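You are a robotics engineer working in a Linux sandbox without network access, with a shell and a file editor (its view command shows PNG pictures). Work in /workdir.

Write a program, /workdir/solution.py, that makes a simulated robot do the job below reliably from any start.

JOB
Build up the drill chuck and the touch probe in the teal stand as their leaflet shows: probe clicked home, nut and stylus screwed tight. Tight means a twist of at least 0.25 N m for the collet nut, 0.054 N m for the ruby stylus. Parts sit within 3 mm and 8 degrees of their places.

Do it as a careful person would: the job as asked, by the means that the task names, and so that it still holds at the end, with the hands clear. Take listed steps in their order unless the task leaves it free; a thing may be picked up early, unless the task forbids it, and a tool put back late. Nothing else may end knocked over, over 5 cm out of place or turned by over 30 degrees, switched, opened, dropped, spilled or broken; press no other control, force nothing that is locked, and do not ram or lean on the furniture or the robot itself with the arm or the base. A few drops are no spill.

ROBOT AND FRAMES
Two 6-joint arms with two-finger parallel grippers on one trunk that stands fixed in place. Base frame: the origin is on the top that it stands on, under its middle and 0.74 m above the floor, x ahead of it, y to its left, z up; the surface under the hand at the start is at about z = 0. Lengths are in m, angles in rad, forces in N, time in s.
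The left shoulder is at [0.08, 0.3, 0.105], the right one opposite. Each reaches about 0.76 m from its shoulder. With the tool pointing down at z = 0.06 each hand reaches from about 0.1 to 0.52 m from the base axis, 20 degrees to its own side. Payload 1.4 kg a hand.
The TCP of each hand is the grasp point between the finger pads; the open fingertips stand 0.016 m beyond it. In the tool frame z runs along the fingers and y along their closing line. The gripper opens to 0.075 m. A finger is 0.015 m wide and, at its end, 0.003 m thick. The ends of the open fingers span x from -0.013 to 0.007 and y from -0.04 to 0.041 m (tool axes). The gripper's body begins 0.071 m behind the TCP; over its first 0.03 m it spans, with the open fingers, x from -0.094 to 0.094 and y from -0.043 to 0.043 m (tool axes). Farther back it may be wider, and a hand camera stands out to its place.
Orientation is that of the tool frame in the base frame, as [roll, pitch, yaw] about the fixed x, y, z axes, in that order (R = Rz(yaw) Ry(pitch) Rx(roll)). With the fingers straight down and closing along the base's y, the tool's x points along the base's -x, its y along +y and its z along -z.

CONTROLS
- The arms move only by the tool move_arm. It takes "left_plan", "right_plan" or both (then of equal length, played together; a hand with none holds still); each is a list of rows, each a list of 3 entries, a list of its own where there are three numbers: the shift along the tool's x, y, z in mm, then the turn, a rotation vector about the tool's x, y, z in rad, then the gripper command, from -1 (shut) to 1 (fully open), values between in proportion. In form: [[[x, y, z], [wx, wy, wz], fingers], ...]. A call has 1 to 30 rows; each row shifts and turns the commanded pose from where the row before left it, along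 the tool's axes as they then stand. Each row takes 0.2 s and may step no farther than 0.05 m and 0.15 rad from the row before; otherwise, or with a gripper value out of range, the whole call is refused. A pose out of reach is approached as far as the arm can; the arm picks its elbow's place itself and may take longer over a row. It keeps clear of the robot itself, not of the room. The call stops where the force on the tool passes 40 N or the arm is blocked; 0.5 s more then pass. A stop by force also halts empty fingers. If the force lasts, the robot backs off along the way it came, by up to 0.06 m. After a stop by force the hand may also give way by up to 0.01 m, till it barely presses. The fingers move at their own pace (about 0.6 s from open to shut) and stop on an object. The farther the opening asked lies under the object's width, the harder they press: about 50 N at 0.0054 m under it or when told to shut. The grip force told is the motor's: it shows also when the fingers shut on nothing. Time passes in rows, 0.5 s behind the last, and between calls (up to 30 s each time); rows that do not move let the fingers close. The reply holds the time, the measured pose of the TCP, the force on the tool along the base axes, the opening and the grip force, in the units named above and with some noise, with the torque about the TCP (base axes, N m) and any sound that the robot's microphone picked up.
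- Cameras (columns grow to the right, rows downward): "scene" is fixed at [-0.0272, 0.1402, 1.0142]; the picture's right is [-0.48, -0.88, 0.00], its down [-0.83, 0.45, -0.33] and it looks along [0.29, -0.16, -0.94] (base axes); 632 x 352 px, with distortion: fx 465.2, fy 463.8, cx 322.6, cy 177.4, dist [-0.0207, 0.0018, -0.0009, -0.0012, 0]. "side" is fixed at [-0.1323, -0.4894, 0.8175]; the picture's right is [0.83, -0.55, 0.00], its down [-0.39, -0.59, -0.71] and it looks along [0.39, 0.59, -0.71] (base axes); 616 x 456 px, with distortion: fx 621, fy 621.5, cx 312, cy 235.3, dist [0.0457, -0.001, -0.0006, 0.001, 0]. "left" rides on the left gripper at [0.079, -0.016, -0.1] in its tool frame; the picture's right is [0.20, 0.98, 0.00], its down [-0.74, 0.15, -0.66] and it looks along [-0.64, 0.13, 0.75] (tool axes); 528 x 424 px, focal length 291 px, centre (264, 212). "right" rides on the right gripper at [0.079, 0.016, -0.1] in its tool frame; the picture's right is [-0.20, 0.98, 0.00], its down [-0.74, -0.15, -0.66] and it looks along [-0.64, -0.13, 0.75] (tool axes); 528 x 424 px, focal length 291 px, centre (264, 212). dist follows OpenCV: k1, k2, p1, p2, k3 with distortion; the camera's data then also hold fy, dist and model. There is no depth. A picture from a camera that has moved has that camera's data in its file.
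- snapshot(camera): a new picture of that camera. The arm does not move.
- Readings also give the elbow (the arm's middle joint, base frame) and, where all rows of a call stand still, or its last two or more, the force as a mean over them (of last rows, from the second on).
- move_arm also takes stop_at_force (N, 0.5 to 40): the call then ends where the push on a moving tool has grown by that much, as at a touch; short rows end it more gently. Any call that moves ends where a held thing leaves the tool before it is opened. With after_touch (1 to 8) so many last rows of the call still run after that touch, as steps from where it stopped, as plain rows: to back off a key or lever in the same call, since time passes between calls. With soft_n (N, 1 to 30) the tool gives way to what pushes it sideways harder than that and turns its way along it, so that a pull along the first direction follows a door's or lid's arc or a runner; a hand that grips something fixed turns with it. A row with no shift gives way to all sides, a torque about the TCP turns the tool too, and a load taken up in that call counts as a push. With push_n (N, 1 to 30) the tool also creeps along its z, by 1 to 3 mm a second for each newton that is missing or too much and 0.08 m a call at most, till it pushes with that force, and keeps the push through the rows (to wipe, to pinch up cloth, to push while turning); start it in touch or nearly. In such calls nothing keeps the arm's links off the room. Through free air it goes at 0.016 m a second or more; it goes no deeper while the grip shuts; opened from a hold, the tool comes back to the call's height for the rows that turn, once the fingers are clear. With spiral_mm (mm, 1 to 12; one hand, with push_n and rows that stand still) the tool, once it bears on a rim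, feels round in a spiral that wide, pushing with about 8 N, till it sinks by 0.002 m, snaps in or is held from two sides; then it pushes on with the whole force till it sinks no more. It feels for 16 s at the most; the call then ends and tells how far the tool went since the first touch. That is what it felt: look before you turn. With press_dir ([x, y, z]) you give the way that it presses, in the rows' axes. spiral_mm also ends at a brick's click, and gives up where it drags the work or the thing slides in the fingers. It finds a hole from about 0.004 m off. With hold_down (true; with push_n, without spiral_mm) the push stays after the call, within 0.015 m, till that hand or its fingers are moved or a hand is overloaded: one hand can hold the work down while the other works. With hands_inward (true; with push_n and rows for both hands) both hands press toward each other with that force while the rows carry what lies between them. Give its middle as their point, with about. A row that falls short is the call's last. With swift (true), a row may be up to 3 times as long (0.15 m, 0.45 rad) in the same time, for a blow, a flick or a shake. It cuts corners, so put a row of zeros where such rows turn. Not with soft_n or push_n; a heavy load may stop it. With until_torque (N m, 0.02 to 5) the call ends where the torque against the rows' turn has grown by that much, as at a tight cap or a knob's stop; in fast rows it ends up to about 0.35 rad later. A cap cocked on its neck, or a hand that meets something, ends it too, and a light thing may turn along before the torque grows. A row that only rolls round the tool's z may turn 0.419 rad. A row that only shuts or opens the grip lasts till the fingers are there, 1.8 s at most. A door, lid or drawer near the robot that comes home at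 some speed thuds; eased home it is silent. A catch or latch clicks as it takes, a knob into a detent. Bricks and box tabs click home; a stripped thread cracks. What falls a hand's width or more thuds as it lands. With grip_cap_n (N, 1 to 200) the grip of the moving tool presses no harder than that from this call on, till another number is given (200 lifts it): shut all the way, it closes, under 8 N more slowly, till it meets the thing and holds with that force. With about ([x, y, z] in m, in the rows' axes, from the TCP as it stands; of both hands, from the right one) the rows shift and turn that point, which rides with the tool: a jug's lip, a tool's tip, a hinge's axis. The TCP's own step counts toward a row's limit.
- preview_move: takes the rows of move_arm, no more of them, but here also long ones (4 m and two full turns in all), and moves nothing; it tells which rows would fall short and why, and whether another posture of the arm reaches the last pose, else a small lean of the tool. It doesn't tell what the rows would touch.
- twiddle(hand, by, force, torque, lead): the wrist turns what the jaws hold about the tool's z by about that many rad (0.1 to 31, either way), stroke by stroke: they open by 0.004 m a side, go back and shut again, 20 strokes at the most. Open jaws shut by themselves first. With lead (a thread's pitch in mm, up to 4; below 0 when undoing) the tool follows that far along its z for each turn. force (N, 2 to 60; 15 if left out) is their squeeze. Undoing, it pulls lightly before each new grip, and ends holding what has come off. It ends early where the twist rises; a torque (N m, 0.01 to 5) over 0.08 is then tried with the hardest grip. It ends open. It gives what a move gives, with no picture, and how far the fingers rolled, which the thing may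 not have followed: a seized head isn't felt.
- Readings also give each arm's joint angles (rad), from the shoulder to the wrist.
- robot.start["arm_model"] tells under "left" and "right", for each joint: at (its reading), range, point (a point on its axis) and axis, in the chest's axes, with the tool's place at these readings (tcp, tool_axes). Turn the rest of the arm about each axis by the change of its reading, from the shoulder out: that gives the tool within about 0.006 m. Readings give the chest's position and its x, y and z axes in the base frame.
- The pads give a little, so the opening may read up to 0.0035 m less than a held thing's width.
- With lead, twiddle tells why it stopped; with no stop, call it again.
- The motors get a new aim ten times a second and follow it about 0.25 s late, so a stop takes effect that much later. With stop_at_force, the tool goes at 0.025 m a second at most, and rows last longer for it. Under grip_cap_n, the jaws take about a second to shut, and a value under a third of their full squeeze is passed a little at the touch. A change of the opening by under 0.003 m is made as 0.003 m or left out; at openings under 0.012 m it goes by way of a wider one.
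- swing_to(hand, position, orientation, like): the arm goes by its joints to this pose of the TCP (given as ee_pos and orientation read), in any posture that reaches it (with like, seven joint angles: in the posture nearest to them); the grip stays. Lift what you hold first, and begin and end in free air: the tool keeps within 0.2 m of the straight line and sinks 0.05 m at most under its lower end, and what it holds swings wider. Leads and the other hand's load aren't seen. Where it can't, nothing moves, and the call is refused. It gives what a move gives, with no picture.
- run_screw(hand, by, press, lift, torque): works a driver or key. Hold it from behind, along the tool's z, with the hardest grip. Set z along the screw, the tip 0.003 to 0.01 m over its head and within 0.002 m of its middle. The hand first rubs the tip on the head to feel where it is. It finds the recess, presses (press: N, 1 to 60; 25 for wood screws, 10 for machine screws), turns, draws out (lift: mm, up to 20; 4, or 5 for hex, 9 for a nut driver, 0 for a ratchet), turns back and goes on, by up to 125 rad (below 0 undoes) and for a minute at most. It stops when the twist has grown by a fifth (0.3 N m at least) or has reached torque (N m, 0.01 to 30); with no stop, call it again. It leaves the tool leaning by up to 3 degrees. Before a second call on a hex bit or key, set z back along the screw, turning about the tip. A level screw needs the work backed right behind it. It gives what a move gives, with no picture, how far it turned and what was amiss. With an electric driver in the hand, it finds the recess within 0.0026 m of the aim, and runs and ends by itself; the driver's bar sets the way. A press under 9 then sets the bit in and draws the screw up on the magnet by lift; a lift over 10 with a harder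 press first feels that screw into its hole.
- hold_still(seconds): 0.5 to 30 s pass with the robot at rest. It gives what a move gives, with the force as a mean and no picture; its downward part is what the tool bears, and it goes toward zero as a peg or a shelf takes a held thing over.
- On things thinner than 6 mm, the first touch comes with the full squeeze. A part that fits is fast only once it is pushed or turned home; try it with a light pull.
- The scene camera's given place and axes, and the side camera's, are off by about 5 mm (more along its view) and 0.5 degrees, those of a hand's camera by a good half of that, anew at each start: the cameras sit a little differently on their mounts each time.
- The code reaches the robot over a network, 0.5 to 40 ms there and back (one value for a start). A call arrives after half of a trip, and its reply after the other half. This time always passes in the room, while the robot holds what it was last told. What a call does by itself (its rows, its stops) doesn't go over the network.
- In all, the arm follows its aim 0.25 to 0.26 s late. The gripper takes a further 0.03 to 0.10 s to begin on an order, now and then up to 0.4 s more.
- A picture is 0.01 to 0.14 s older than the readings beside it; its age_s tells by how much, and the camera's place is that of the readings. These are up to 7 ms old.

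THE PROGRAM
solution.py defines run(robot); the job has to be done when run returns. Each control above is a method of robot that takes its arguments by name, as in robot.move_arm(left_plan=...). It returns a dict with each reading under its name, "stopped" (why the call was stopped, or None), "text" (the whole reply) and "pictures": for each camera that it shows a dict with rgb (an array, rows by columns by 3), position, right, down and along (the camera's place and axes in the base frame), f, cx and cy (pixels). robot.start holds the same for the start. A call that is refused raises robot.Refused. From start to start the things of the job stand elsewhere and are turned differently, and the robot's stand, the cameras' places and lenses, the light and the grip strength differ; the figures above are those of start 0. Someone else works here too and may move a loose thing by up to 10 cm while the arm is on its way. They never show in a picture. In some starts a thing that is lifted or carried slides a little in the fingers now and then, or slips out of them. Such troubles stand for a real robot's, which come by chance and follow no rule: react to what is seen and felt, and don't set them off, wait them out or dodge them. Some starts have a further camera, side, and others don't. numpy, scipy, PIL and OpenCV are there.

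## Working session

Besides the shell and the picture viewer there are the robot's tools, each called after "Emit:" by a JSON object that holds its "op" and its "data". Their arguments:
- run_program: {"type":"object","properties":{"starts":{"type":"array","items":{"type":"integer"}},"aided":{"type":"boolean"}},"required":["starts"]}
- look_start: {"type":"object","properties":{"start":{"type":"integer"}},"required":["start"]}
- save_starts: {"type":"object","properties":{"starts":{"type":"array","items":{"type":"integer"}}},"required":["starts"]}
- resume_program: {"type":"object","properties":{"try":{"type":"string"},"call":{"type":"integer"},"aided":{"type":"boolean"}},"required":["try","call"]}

Start 0 reads:
clock: 0.0
left_ee_pos: [0.3988, 0.2964, 0.1094]
left_orientation: [-3.134, -0.014, 3.142]
left_contact_force: [-0.3, -0.4, 0.3]
left_wrist_torque: [-0.04, -0.02, 0.0]
left_opening: 0.075
left_grasp_force: 0.0
left_joint angles: [0.007, 0.447, 0.0, 1.34, 1.368, 1.564, 0.007]
left_elbow: [0.1941, 0.2991, 0.343]
right_ee_pos: [0.3987, -0.2962, 0.117]
right_orientation: [3.135, -0.03, 3.142]
right_contact_force: [-0.2, -0.3, -1.0]
right_wrist_torque: [0.03, -0.05, 0.0]
right_opening: 0.075
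right_grasp_force: 0.1
right_joint angles: [0.007, 0.464, 0.0, 1.29, 1.417, 1.564, 0.007]
right_elbow: [0.1979, -0.2988, 0.3408]
chest position: [-0.0001, -0.0001, 0.105]
chest axes: [[1.0, 0.0, 0.0], [0.0, 1.0, 0.0], [0.0, 0.0, 1.0]]
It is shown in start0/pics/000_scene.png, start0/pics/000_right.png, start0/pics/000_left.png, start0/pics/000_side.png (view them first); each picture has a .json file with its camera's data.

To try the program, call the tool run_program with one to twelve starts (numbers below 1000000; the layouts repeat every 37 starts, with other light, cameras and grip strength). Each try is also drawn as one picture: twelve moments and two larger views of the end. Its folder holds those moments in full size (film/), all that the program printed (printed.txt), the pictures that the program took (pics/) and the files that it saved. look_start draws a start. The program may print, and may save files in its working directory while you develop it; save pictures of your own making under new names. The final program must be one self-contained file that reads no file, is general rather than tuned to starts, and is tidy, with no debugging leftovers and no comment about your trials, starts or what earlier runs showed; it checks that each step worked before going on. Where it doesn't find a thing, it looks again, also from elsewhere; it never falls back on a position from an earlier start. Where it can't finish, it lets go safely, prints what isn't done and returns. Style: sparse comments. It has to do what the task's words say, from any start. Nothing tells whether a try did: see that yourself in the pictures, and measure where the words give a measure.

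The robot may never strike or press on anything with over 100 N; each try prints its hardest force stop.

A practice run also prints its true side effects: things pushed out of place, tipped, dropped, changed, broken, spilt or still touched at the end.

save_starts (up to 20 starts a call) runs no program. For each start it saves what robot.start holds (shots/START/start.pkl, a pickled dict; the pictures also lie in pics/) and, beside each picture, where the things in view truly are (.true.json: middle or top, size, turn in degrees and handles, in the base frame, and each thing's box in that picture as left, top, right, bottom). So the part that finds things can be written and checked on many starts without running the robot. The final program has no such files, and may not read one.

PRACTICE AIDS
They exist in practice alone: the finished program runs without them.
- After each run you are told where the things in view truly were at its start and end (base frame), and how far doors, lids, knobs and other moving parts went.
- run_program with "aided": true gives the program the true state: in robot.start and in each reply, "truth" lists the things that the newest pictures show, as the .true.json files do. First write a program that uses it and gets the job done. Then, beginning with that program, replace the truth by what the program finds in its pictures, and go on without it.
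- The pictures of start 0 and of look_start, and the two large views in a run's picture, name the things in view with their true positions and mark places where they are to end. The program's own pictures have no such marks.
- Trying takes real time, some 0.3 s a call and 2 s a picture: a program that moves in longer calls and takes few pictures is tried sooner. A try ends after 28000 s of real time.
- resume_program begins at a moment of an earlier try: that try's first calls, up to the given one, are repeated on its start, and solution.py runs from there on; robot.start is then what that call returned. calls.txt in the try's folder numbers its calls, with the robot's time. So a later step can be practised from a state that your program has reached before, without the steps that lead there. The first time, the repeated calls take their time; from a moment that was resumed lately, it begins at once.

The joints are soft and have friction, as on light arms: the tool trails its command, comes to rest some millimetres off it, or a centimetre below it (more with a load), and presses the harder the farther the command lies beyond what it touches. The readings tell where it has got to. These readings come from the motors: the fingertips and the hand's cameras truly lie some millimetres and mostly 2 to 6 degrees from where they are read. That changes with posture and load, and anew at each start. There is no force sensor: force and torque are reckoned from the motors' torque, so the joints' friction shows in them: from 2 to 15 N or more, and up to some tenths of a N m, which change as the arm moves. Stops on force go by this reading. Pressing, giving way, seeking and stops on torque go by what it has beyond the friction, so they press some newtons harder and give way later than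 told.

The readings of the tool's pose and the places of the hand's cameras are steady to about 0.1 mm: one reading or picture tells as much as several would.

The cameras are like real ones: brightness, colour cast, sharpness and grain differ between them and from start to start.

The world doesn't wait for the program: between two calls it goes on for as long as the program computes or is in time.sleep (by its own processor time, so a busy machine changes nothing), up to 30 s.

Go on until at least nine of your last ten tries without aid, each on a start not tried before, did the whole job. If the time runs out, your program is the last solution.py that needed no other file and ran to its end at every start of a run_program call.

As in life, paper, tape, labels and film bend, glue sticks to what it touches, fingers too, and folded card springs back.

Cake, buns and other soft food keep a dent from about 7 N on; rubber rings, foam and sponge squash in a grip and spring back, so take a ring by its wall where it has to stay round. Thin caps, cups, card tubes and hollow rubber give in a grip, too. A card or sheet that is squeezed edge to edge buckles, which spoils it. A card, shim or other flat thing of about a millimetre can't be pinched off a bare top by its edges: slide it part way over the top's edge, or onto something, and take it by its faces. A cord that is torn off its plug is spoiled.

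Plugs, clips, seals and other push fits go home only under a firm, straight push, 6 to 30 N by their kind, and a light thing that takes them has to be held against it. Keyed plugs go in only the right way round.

```bash
cd /workdir; ls -laR . | head -50; for f in start0/pics/*.json; do echo $f; cat $f; echo; done; nproc; free -g; python3 -c "import sys, cv2, numpy, scipy; print(sys.version, cv2.__version__, numpy.__version__, scipy.__version__)"; pip list 2>/dev/null
```

```text
.:
total 16
drwxr-xr-x  4 agent agent 4096 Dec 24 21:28 .
drwxr-xr-x 22 root  root  4096 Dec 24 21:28 ..
drwxr-xr-x  2 agent agent 4096 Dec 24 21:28 pics
drwxr-xr-x  3 agent agent 4096 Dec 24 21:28 start0

./pics:
total 8
drwxr-xr-x 2 agent agent 4096 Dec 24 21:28 .
drwxr-xr-x 4 agent agent 4096 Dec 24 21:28 ..

./start0:
total 12
drwxr-xr-x 3 agent agent 4096 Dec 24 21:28 .
drwxr-xr-x 4 agent agent 4096 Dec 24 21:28 ..
drwxr-xr-x 2 agent agent 4096 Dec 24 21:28 pics

./start0/pics:
total 1296
drwxr-xr-x 2 agent agent   4096 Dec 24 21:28 .
drwxr-xr-x 3 agent agent   4096 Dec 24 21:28 ..
-rw-r--r-- 1 agent agent    197 Jan  1  1970 000_left.json
-rw-r--r-- 1 agent agent 264227 Jan  1  1970 000_left.png
-rw-r--r-- 1 agent agent    199 Jan  1  1970 000_right.json
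-rw-r--r-- 1 agent agent 274791 Jan  1  1970 000_right.png
-rw-r--r-- 1 agent agent    280 Jan  1  1970 000_scene.json
-rw-r--r-- 1 agent agent 361914 Jan  1  1970 000_scene.png
-rw-r--r-- 1 agent agent    277 Jan  1  1970 000_side.json
-rw-r--r-- 1 agent agent 392879 Jan  1  1970 000_side.png
start0/pics/000_left.json
{"position": [0.3228, 0.2804, 0.2116], "right": [-0.203, 0.9792, -0.0045], "down": [0.7475, 0.1579, 0.6452], "along": [0.6326, 0.1276, -0.764], "f": 290.7, "cx": 264.0, "cy": 212.0, "age_s": 0.027}
start0/pics/000_right.json
{"position": [0.3243, -0.2796, 0.2195], "right": [0.2038, 0.979, -0.0005], "down": [0.7567, -0.1572, 0.6345], "along": [0.6211, -0.1297, -0.7728], "f": 290.7, "cx": 264.0, "cy": 212.0, "age_s": 0.02}
start0/pics/000_scene.json
{"position": [-0.0272, 0.1402, 1.0142], "right": [-0.4795, -0.8775, 0.0], "down": [-0.8286, 0.4527, -0.3294], "along": [0.2891, -0.1579, -0.9442], "f": 465.2, "cx": 322.6, "cy": 177.4, "fy": 463.8, "dist": [-0.0207, 0.0018, -0.0009, -0.0012, 0], "model": "radial", "age_s": 0.028}
start0/pics/000_side.json
{"position": [-0.1323, -0.4894, 0.8175], "right": [0.8329, -0.5534, 0.0], "down": [-0.3909, -0.5884, -0.7078], "along": [0.3917, 0.5895, -0.7064], "f": 621.0, "cx": 312.0, "cy": 235.3, "fy": 621.5, "dist": [0.0457, -0.001, -0.0006, 0.001, 0], "model": "radial", "age_s": 0.033}
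2
               total        used        free      shared  buff/cache   available
Mem:               3           0           3           0           0           3
Swap:              0           0           0
3.13.15 (main, Aug  5 2026, 12:25:43) [GCC 15.3.0] 4.12.0 2.3.5 1.16.1
```

View /workdir/start0/pics/000_scene.png

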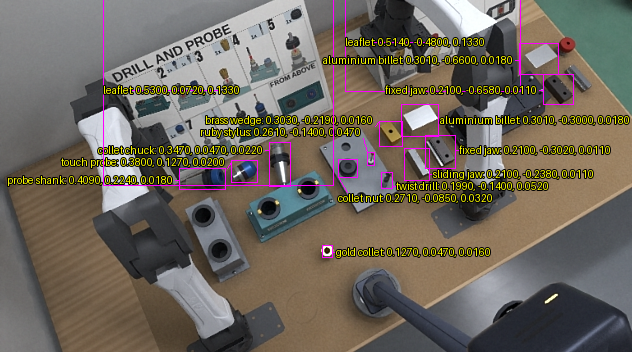

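View /workdir/start0/pics/000_right.png

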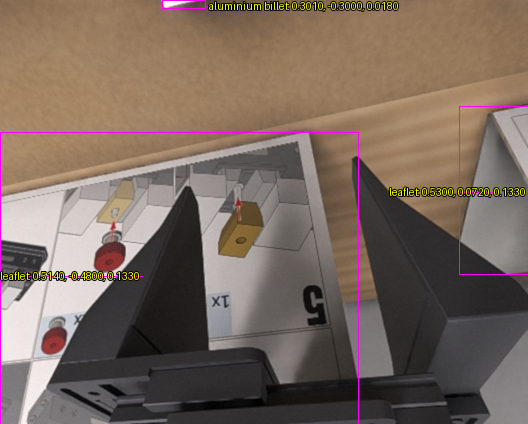

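View /workdir/start0/pics/000_left.png

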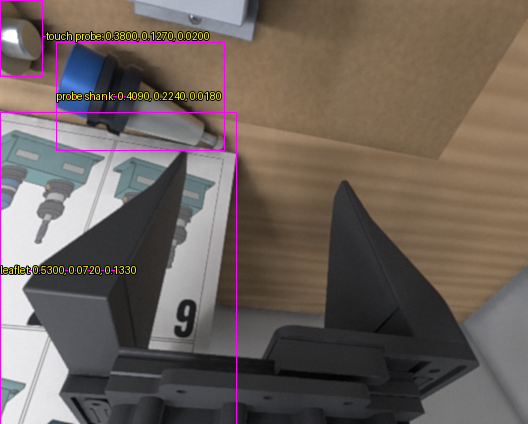

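View /workdir/start0/pics/000_side.png

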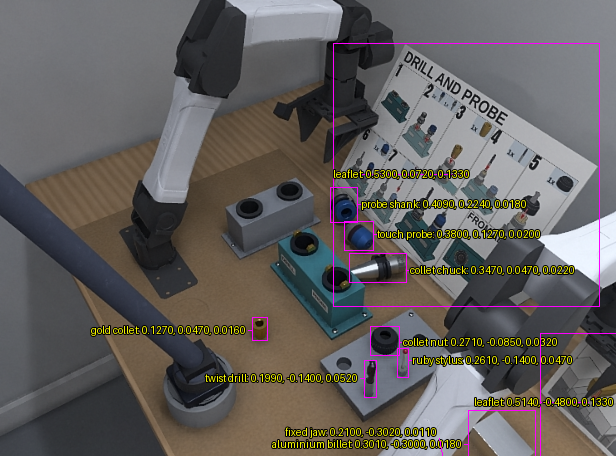

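Emit:
{"op": "save_starts", "data": {"starts": [0,1,2,3,4,5,6,7,8,9,10,11,12,13,14,15,16,17,18,19]}}

```text
shots/0: start.pkl, pics/000_scene.true.json, pics/000_right.true.json, pics/000_left.true.json, pics/000_side.true.json
shots/1: start.pkl, pics/000_scene.true.json, pics/000_right.true.json, pics/000_left.true.json, pics/000_side.true.json
shots/2: start.pkl, pics/000_scene.true.json, pics/000_right.true.json, pics/000_left.true.json, pics/000_side.true.json
shots/3: start.pkl, pics/000_scene.true.json, pics/000_right.true.json, pics/000_left.true.json, pics/000_side.true.json
shots/4: start.pkl, pics/000_scene.true.json, pics/000_right.true.json, pics/000_left.true.json, pics/000_side.true.json
shots/5: start.pkl, pics/000_scene.true.json, pics/000_right.true.json, pics/000_left.true.json, pics/000_side.true.json
shots/6: start.pkl, pics/000_scene.true.json, pics/000_right.true.json, pics/000_left.true.json, pics/000_side.true.json
shots/7: start.pkl, pics/000_scene.true.json, pics/000_right.true.json, pics/000_left.true.json, pics/000_side.true.json
shots/8: start.pkl, pics/000_scene.true.json, pics/000_right.true.json, pics/000_left.true.json, pics/000_side.true.json
shots/9: start.pkl, pics/000_scene.true.json, pics/000_right.true.json, pics/000_left.true.json, pics/000_side.true.json
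shots/10: start.pkl, pics/000_scene.true.json, pics/000_right.true.json, pics/000_left.true.json, pics/000_side.true.json
shots/11: start.pkl, pics/000_scene.true.json, pics/000_right.true.json, pics/000_left.true.json, pics/000_side.true.json
shots/12: start.pkl, pics/000_scene.true.json, pics/000_right.true.json, pics/000_left.true.json, pics/000_side.true.json
shots/13: start.pkl, pics/000_scene.true.json, pics/000_right.true.json, pics/000_left.true.json, pics/000_side.true.json
shots/14: start.pkl, pics/000_scene.true.json, pics/000_right.true.json, pics/000_left.true.json, pics/000_side.true.json
shots/15: start.pkl, pics/000_scene.true.json, pics/000_right.true.json, pics/000_left.true.json, pics/000_side.true.json
shots/16: start.pkl, pics/000_scene.true.json, pics/000_right.true.json, pics/000_left.true.json, pics/000_side.true.json
shots/17: start.pkl, pics/000_scene.true.json, pics/000_right.true.json, pics/000_left.true.json, pics/000_side.true.json
shots/18: start.pkl, pics/000_scene.true.json, pics/000_right.true.json, pics/000_left.true.json, pics/000_side.true.json
shots/19: start.pkl, pics/000_scene.true.json, pics/000_right.true.json, pics/000_left.true.json, pics/000_side.true.json
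```

```bash
cd /workdir; ls -R shots | head -40; for f in shots/0/pics/*scene*.true.json; do echo $f; cat $f; echo; done; which gcc g++ cc; python3 -c "import numba" ; python3 -c "import matplotlib"; python3 -c "import torch"; python3 -c "import sklearn"
```

```text
shots:
0
1
10
11
12
13
14
15
16
17
18
19
2
3
4
5
6
7
8
9

shots/0:
pics
start.pkl

shots/0/pics:
000_left.json
000_left.png
000_left.true.json
000_right.json
000_right.png
000_right.true.json
000_scene.json
000_scene.png
000_scene.true.json
000_side.json
000_side.png
000_side.true.json

shots/0/pics/000_scene.true.json
{"time_s": 0.0, "things": [{"name": "collet chuck", "centre": [0.347, 0.047, 0.022], "size": [0.043, 0.046, 0.118], "yaw": 165.0, "tilt": 90, "foot_top_z": [0.0, 0.043], "box": [269, 142, 290, 186]}, {"name": "gold collet", "centre": [0.127, 0.047, 0.016], "size": [0.024, 0.024, 0.032], "yaw": -58.0, "tilt": 0, "foot_top_z": [0.0, 0.032], "box": [322, 245, 332, 257]}, {"name": "twist drill", "centre": [0.199, -0.14, 0.052], "size": [0.012, 0.012, 0.096], "yaw": -90.0, "tilt": 0, "foot_top_z": [0.004, 0.1], "box": [381, 172, 392, 188]}, {"name": "probe shank", "centre": [0.409, 0.224, 0.018], "size": [0.043, 0.046, 0.104], "yaw": 171.0, "tilt": 75, "foot_top_z": [-0.026, 0.062], "box": [179, 168, 225, 189]}, {"name": "collet nut", "centre": [0.271, -0.085, 0.032], "size": [0.041, 0.041, 0.023], "yaw": -100.0, "tilt": 0, "foot_top_z": [0.02, 0.043], "box": [338, 159, 357, 177]}, {"name": "touch probe", "centre": [0.38, 0.127, 0.02], "size": [0.04, 0.04, 0.057], "yaw": 4.0, "tilt": 90, "foot_top_z": [-0.004, 0.043], "box": [231, 160, 257, 182]}, {"name": "ruby stylus", "centre": [0.261, -0.14, 0.047], "size": [0.014, 0.014, 0.065], "yaw": -90.0, "tilt": 0, "foot_top_z": [0.014, 0.079], "box": [367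, 152, 374, 165]}, {"name": "aluminium billet", "centre": [0.301, -0.3, 0.018], "size": [0.045, 0.07, 0.035], "yaw": -2.0, "tilt": 0, "foot_top_z": [0.0, 0.035], "box": [401, 104, 438, 136]}, {"name": "brass wedge", "centre": [0.303, -0.219, 0.016], "size": [0.028, 0.05, 0.032], "yaw": -87.0, "tilt": 0, "foot_top_z": [0.0, 0.032], "box": [379, 121, 402, 146]}, {"name": "leaflet", "centre": [0.514, -0.48, 0.133], "size": [0.42, 0.193, 0.265], "yaw": -90.0, "tilt": 0, "foot_top_z": [0.0, 0.265], "box": [345, -3, 520, 91]}, {"name": "fixed jaw", "centre": [0.21, -0.302, 0.011], "size": [0.036, 0.07, 0.022], "yaw": -92.0, "tilt": 0, "foot_top_z": [0.0, 0.022], "box": [425, 135, 455, 168]}, {"name": "sliding jaw", "centre": [0.21, -0.238, 0.011], "size": [0.025, 0.07, 0.022], "yaw": -92.0, "tilt": 0, "foot_top_z": [0.0, 0.022], "box": [404, 148, 429, 180]}, {"name": "leaflet", "centre": [0.53, 0.072, 0.133], "size": [0.42, 0.193, 0.265], "yaw": -90.0, "tilt": 0, "foot_top_z": [0.0, 0.265], "box": [103, -3, 333, 185]}, {"name": "aluminium billet", "centre": [0.301, -0.66, 0.018], "size": [0.045, 0.07, 0.035], "yaw": 2.0, "tilt": 0, "foot_top_z": [0.0, 0.035], "box": [519, 43, 558, 74]}, {"name": "fixed jaw", "centre": [0.21, -0.658, 0.011], "size": [0.036, 0.07, 0.022], "yaw": 92.0, "tilt": 0, "foot_top_z": [0.0, 0.022], "box": [543, 74, 573, 104]}]}which: no gcc in (/usr/local/sbin:/usr/local/bin:/usr/sbin:/usr/bin:/sbin:/bin)
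which: no g++ in (/usr/local/sbin:/usr/local/bin:/usr/sbin:/usr/bin:/sbin:/bin)
which: no cc in (/usr/local/sbin:/usr/local/bin:/usr/sbin:/usr/bin:/sbin:/bin)
Traceback (most recent call last):
  File "<string>", line 1, in <module>
    import numba
ModuleNotFoundError: No module named 'numba'
Traceback (most recent call last):
  File "<string>", line 1, in <module>
    import matplotlib
ModuleNotFoundError: No module named 'matplotlib'
Traceback (most recent call last):
  File "<string>", line 1, in <module>
    import torch
ModuleNotFoundError: No module named 'torch'
Traceback (most recent call last):
  File "<string>", line 1, in <module>
    import sklearn
ModuleNotFoundError: No module named 'sklearn'
```

Emit:
{"op": "save_starts", "data": {"starts": [20,21,22,23,24,25,26,27,28,29,30,31,32,33,34,35,36,37,38,39]}}

```text
shots/20: start.pkl, pics/000_scene.true.json, pics/000_right.true.json, pics/000_left.true.json, pics/000_side.true.json
shots/21: start.pkl, pics/000_scene.true.json, pics/000_right.true.json, pics/000_left.true.json, pics/000_side.true.json
shots/22: start.pkl, pics/000_scene.true.json, pics/000_right.true.json, pics/000_left.true.json, pics/000_side.true.json
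shots/23: start.pkl, pics/000_scene.true.json, pics/000_right.true.json, pics/000_left.true.json, pics/000_side.true.json
shots/24: start.pkl, pics/000_scene.true.json, pics/000_right.true.json, pics/000_left.true.json, pics/000_side.true.json
shots/25: start.pkl, pics/000_scene.true.json, pics/000_right.true.json, pics/000_left.true.json, pics/000_side.true.json
shots/26: start.pkl, pics/000_scene.true.json, pics/000_right.true.json, pics/000_left.true.json, pics/000_side.true.json
shots/27: start.pkl, pics/000_scene.true.json, pics/000_right.true.json, pics/000_left.true.json, pics/000_side.true.json
shots/28: start.pkl, pics/000_scene.true.json, pics/000_right.true.json, pics/000_left.true.json, pics/000_side.true.json
shots/29: start.pkl, pics/000_scene.true.json, pics/000_right.true.json, pics/000_left.true.json, pics/000_side.true.json
shots/30: start.pkl, pics/000_scene.true.json, pics/000_right.true.json, pics/000_left.true.json, pics/000_side.true.json
shots/31: start.pkl, pics/000_scene.true.json, pics/000_right.true.json, pics/000_left.true.json, pics/000_side.true.json
shots/32: start.pkl, pics/000_scene.true.json, pics/000_right.true.json, pics/000_left.true.json, pics/000_side.true.json
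shots/33: start.pkl, pics/000_scene.true.json, pics/000_right.true.json, pics/000_left.true.json, pics/000_side.true.json
shots/34: start.pkl, pics/000_scene.true.json, pics/000_right.true.json, pics/000_left.true.json, pics/000_side.true.json
shots/35: start.pkl, pics/000_scene.true.json, pics/000_right.true.json, pics/000_left.true.json, pics/000_side.true.json
shots/36: start.pkl, pics/000_scene.true.json, pics/000_right.true.json, pics/000_left.true.json, pics/000_side.true.json
shots/37: start.pkl, pics/000_scene.true.json, pics/000_right.true.json, pics/000_left.true.json, pics/000_side.true.json
shots/38: start.pkl, pics/000_scene.true.json, pics/000_right.true.json, pics/000_left.true.json, pics/000_side.true.json
shots/39: start.pkl, pics/000_scene.true.json, pics/000_right.true.json, pics/000_left.true.json, pics/000_side.true.json
```

```bash
cd /workdir; mkdir -p tmp; cat > tmp/a.py <<'E'
import pickle, cv2, numpy as np, json, glob
s=pickle.load(open('shots/0/start.pkl','rb'))
for k,v in s.items():
    if k!='pictures': print(k, v)
for k,v in s['pictures'].items(): print(k, {a:(b if a!='rgb' else b.shape) for a,b in v.items()})
im=cv2.imread('shots/0/pics/000_side.png')
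c=im[30:320,320:616]
cv2.imwrite('tmp/l.png',cv2.resize(c,None,fx=4,fy=4,interpolation=cv2.INTER_CUBIC))
im=cv2.imread('shots/0/pics/000_scene.png')
cv2.imwrite('tmp/l2.png',cv2.resize(im[0:300,90:420],None,fx=4,fy=4,interpolation=cv2.INTER_CUBIC))
E
python3 tmp/a.py
```

```text
stopped None
text clock: 0.0
left_ee_pos: [0.3988, 0.2964, 0.1094]
left_orientation: [-3.134, -0.014, 3.142]
left_contact_force: [-0.3, -0.4, 0.3]
left_wrist_torque: [-0.04, -0.02, 0.0]
left_opening: 0.075
left_grasp_force: 0.0
left_joint angles: [0.007, 0.447, 0.0, 1.34, 1.368, 1.564, 0.007]
left_elbow: [0.1941, 0.2991, 0.343]
right_ee_pos: [0.3987, -0.2962, 0.117]
right_orientation: [3.135, -0.03, 3.142]
right_contact_force: [-0.2, -0.3, -1.0]
right_wrist_torque: [0.03, -0.05, 0.0]
right_opening: 0.075
right_grasp_force: 0.1
right_joint angles: [0.007, 0.464, 0.0, 1.29, 1.417, 1.564, 0.007]
right_elbow: [0.1979, -0.2988, 0.3408]
chest position: [-0.0001, -0.0001, 0.105]
chest axes: [[1.0, 0.0, 0.0], [0.0, 1.0, 0.0], [0.0, 0.0, 1.0]]
clock 0.0
left_ee_pos [0.3988, 0.2964, 0.1094]
left_orientation [-3.134, -0.014, 3.142]
left_contact_force [-0.3, -0.4, 0.3]
left_wrist_torque [-0.04, -0.02, 0.0]
left_opening 0.075
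left_grasp_force 0.0
left_joint angles [0.007, 0.447, 0.0, 1.34, 1.368, 1.564, 0.007]
left_elbow [0.1941, 0.2991, 0.343]
right_ee_pos [0.3987, -0.2962, 0.117]
right_orientation [3.135, -0.03, 3.142]
right_contact_force [-0.2, -0.3, -1.0]
right_wrist_torque [0.03, -0.05, 0.0]
right_opening 0.075
right_grasp_force 0.1
right_joint angles [0.007, 0.464, 0.0, 1.29, 1.417, 1.564, 0.007]
right_elbow [0.1979, -0.2988, 0.3408]
chest position [-0.0001, -0.0001, 0.105]
chest axes [[1.0, 0.0, 0.0], [0.0, 1.0, 0.0], [0.0, 0.0, 1.0]]
arm_model {'left': {'at': [0.00663, 0.44628, 0.0, 1.34076, 1.36851, 1.56416, 0.00733], 'range': [[-2.58309, 3.01942], [-1.53589, 2.05949], [0.0, 0.0], [0.03491, 3.05433], [-1.53589, 1.53589], [0.03491, 3.10669], [-2.05949, 2.05949]], 'point': [[0.06, 0.3, -0.0409], [0.08, 0.2998, 0.0], [0.08, 0.2998, 0.0], [0.194, 0.2991, 0.2382], [0.4461, 0.2974, 0.2442], [0.4846, 0.2972, 0.1697], [0.4446, 0.2972, 0.1349]], 'axis': [[0.0, 0.0, -1.0], [0.0065, 1.0, 0.0], [0.0, 0.0, 0.0], [0.0065, 1.0, 0.0], [0.0065, 1.0, 0.0], [0.9999, -0.0065, -0.0139], [0.014, 0.0065, 0.9999]], 'slides': [False, False, False, False, False, False, False], 'tcp': [0.3988, 0.2964, 0.0045], 'tool_axes': [[-0.9999, -0.0008, 0.014], [-0.0009, 1.0, -0.0065], [-0.014, -0.0065, -0.9999]]}, 'right': {'at': [0.00698, 0.46356, 0.0, 1.2891, 1.41773, 1.56451, 0.00716], 'range': [[-2.58309, 3.01942], [-1.53589, 2.05949], [0.0, 0.0], [0.03491, 3.05433], [-1.53589, 1.53589], [0.03491, 3.10669], [-2.05949, 2.05949]], 'point': [[0.06, -0.3, -0.0409], [0.08, -0.2998, 0.0], [0.08, -0.2998, 0.0], [0.198, -0.299, 0.2362], [0.4499, -0.2973, 0.2509], [0.4872, -0.297, 0.1758], [0.4467, -0.2971, 0.1416]], 'axis': [[0.0, 0.0, 1.0], [-0.0069, 1.0, 0.0], [0.0, 0.0, 0.0], [-0.0069, 1.0, 0.0], [-0.0069, 1.0, 0.0], [-0.9996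, -0.0069, 0.0288], [-0.0288, 0.0062, -0.9996]], 'slides': [False, False, False, False, False, False, False], 'tcp': [0.3989, -0.2963, 0.0119], 'tool_axes': [[-0.9996, 0.0002, 0.0288], [0.0003, 1.0, 0.0061], [-0.0288, 0.0062, -0.9996]]}}
scene {'position': array([-0.0272,  0.1402,  1.0142]), 'right': array([-0.4795, -0.8775,  0.    ]), 'down': array([-0.8286,  0.4527, -0.3294]), 'along': array([ 0.2891, -0.1579, -0.9442]), 'f': 465.2, 'cx': 322.6, 'cy': 177.4, 'fy': 463.8, 'dist': array([-0.0207,  0.0018, -0.0009, -0.0012,  0.    ]), 'model': 'radial', 'age_s': 0.028, 'rgb': (352, 632, 3)}
right {'position': array([ 0.3243, -0.2796,  0.2195]), 'right': array([ 2.038e-01,  9.790e-01, -5.000e-04]), 'down': array([ 0.7567, -0.1572,  0.6345]), 'along': array([ 0.6211, -0.1297, -0.7728]), 'f': 290.7, 'cx': 264.0, 'cy': 212.0, 'age_s': 0.02, 'rgb': (424, 528, 3)}
left {'position': array([0.3228, 0.2804, 0.2116]), 'right': array([-0.203 ,  0.9792, -0.0045]), 'down': array([0.7475, 0.1579, 0.6452]), 'along': array([ 0.6326,  0.1276, -0.764 ]), 'f': 290.7, 'cx': 264.0, 'cy': 212.0, 'age_s': 0.027, 'rgb': (424, 528, 3)}
side {'position': array([-0.1323, -0.4894,  0.8175]), 'right': array([ 0.8329, -0.5534,  0.    ]), 'down': array([-0.3909, -0.5884, -0.7078]), 'along': array([ 0.3917,  0.5895, -0.7064]), 'f': 621.0, 'cx': 312.0, 'cy': 235.3, 'fy': 621.5, 'dist': array([ 0.0457, -0.001 , -0.0006,  0.001 ,  0.    ]), 'model': 'radial', 'age_s': 0.033, 'rgb': (456, 616, 3)}
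```

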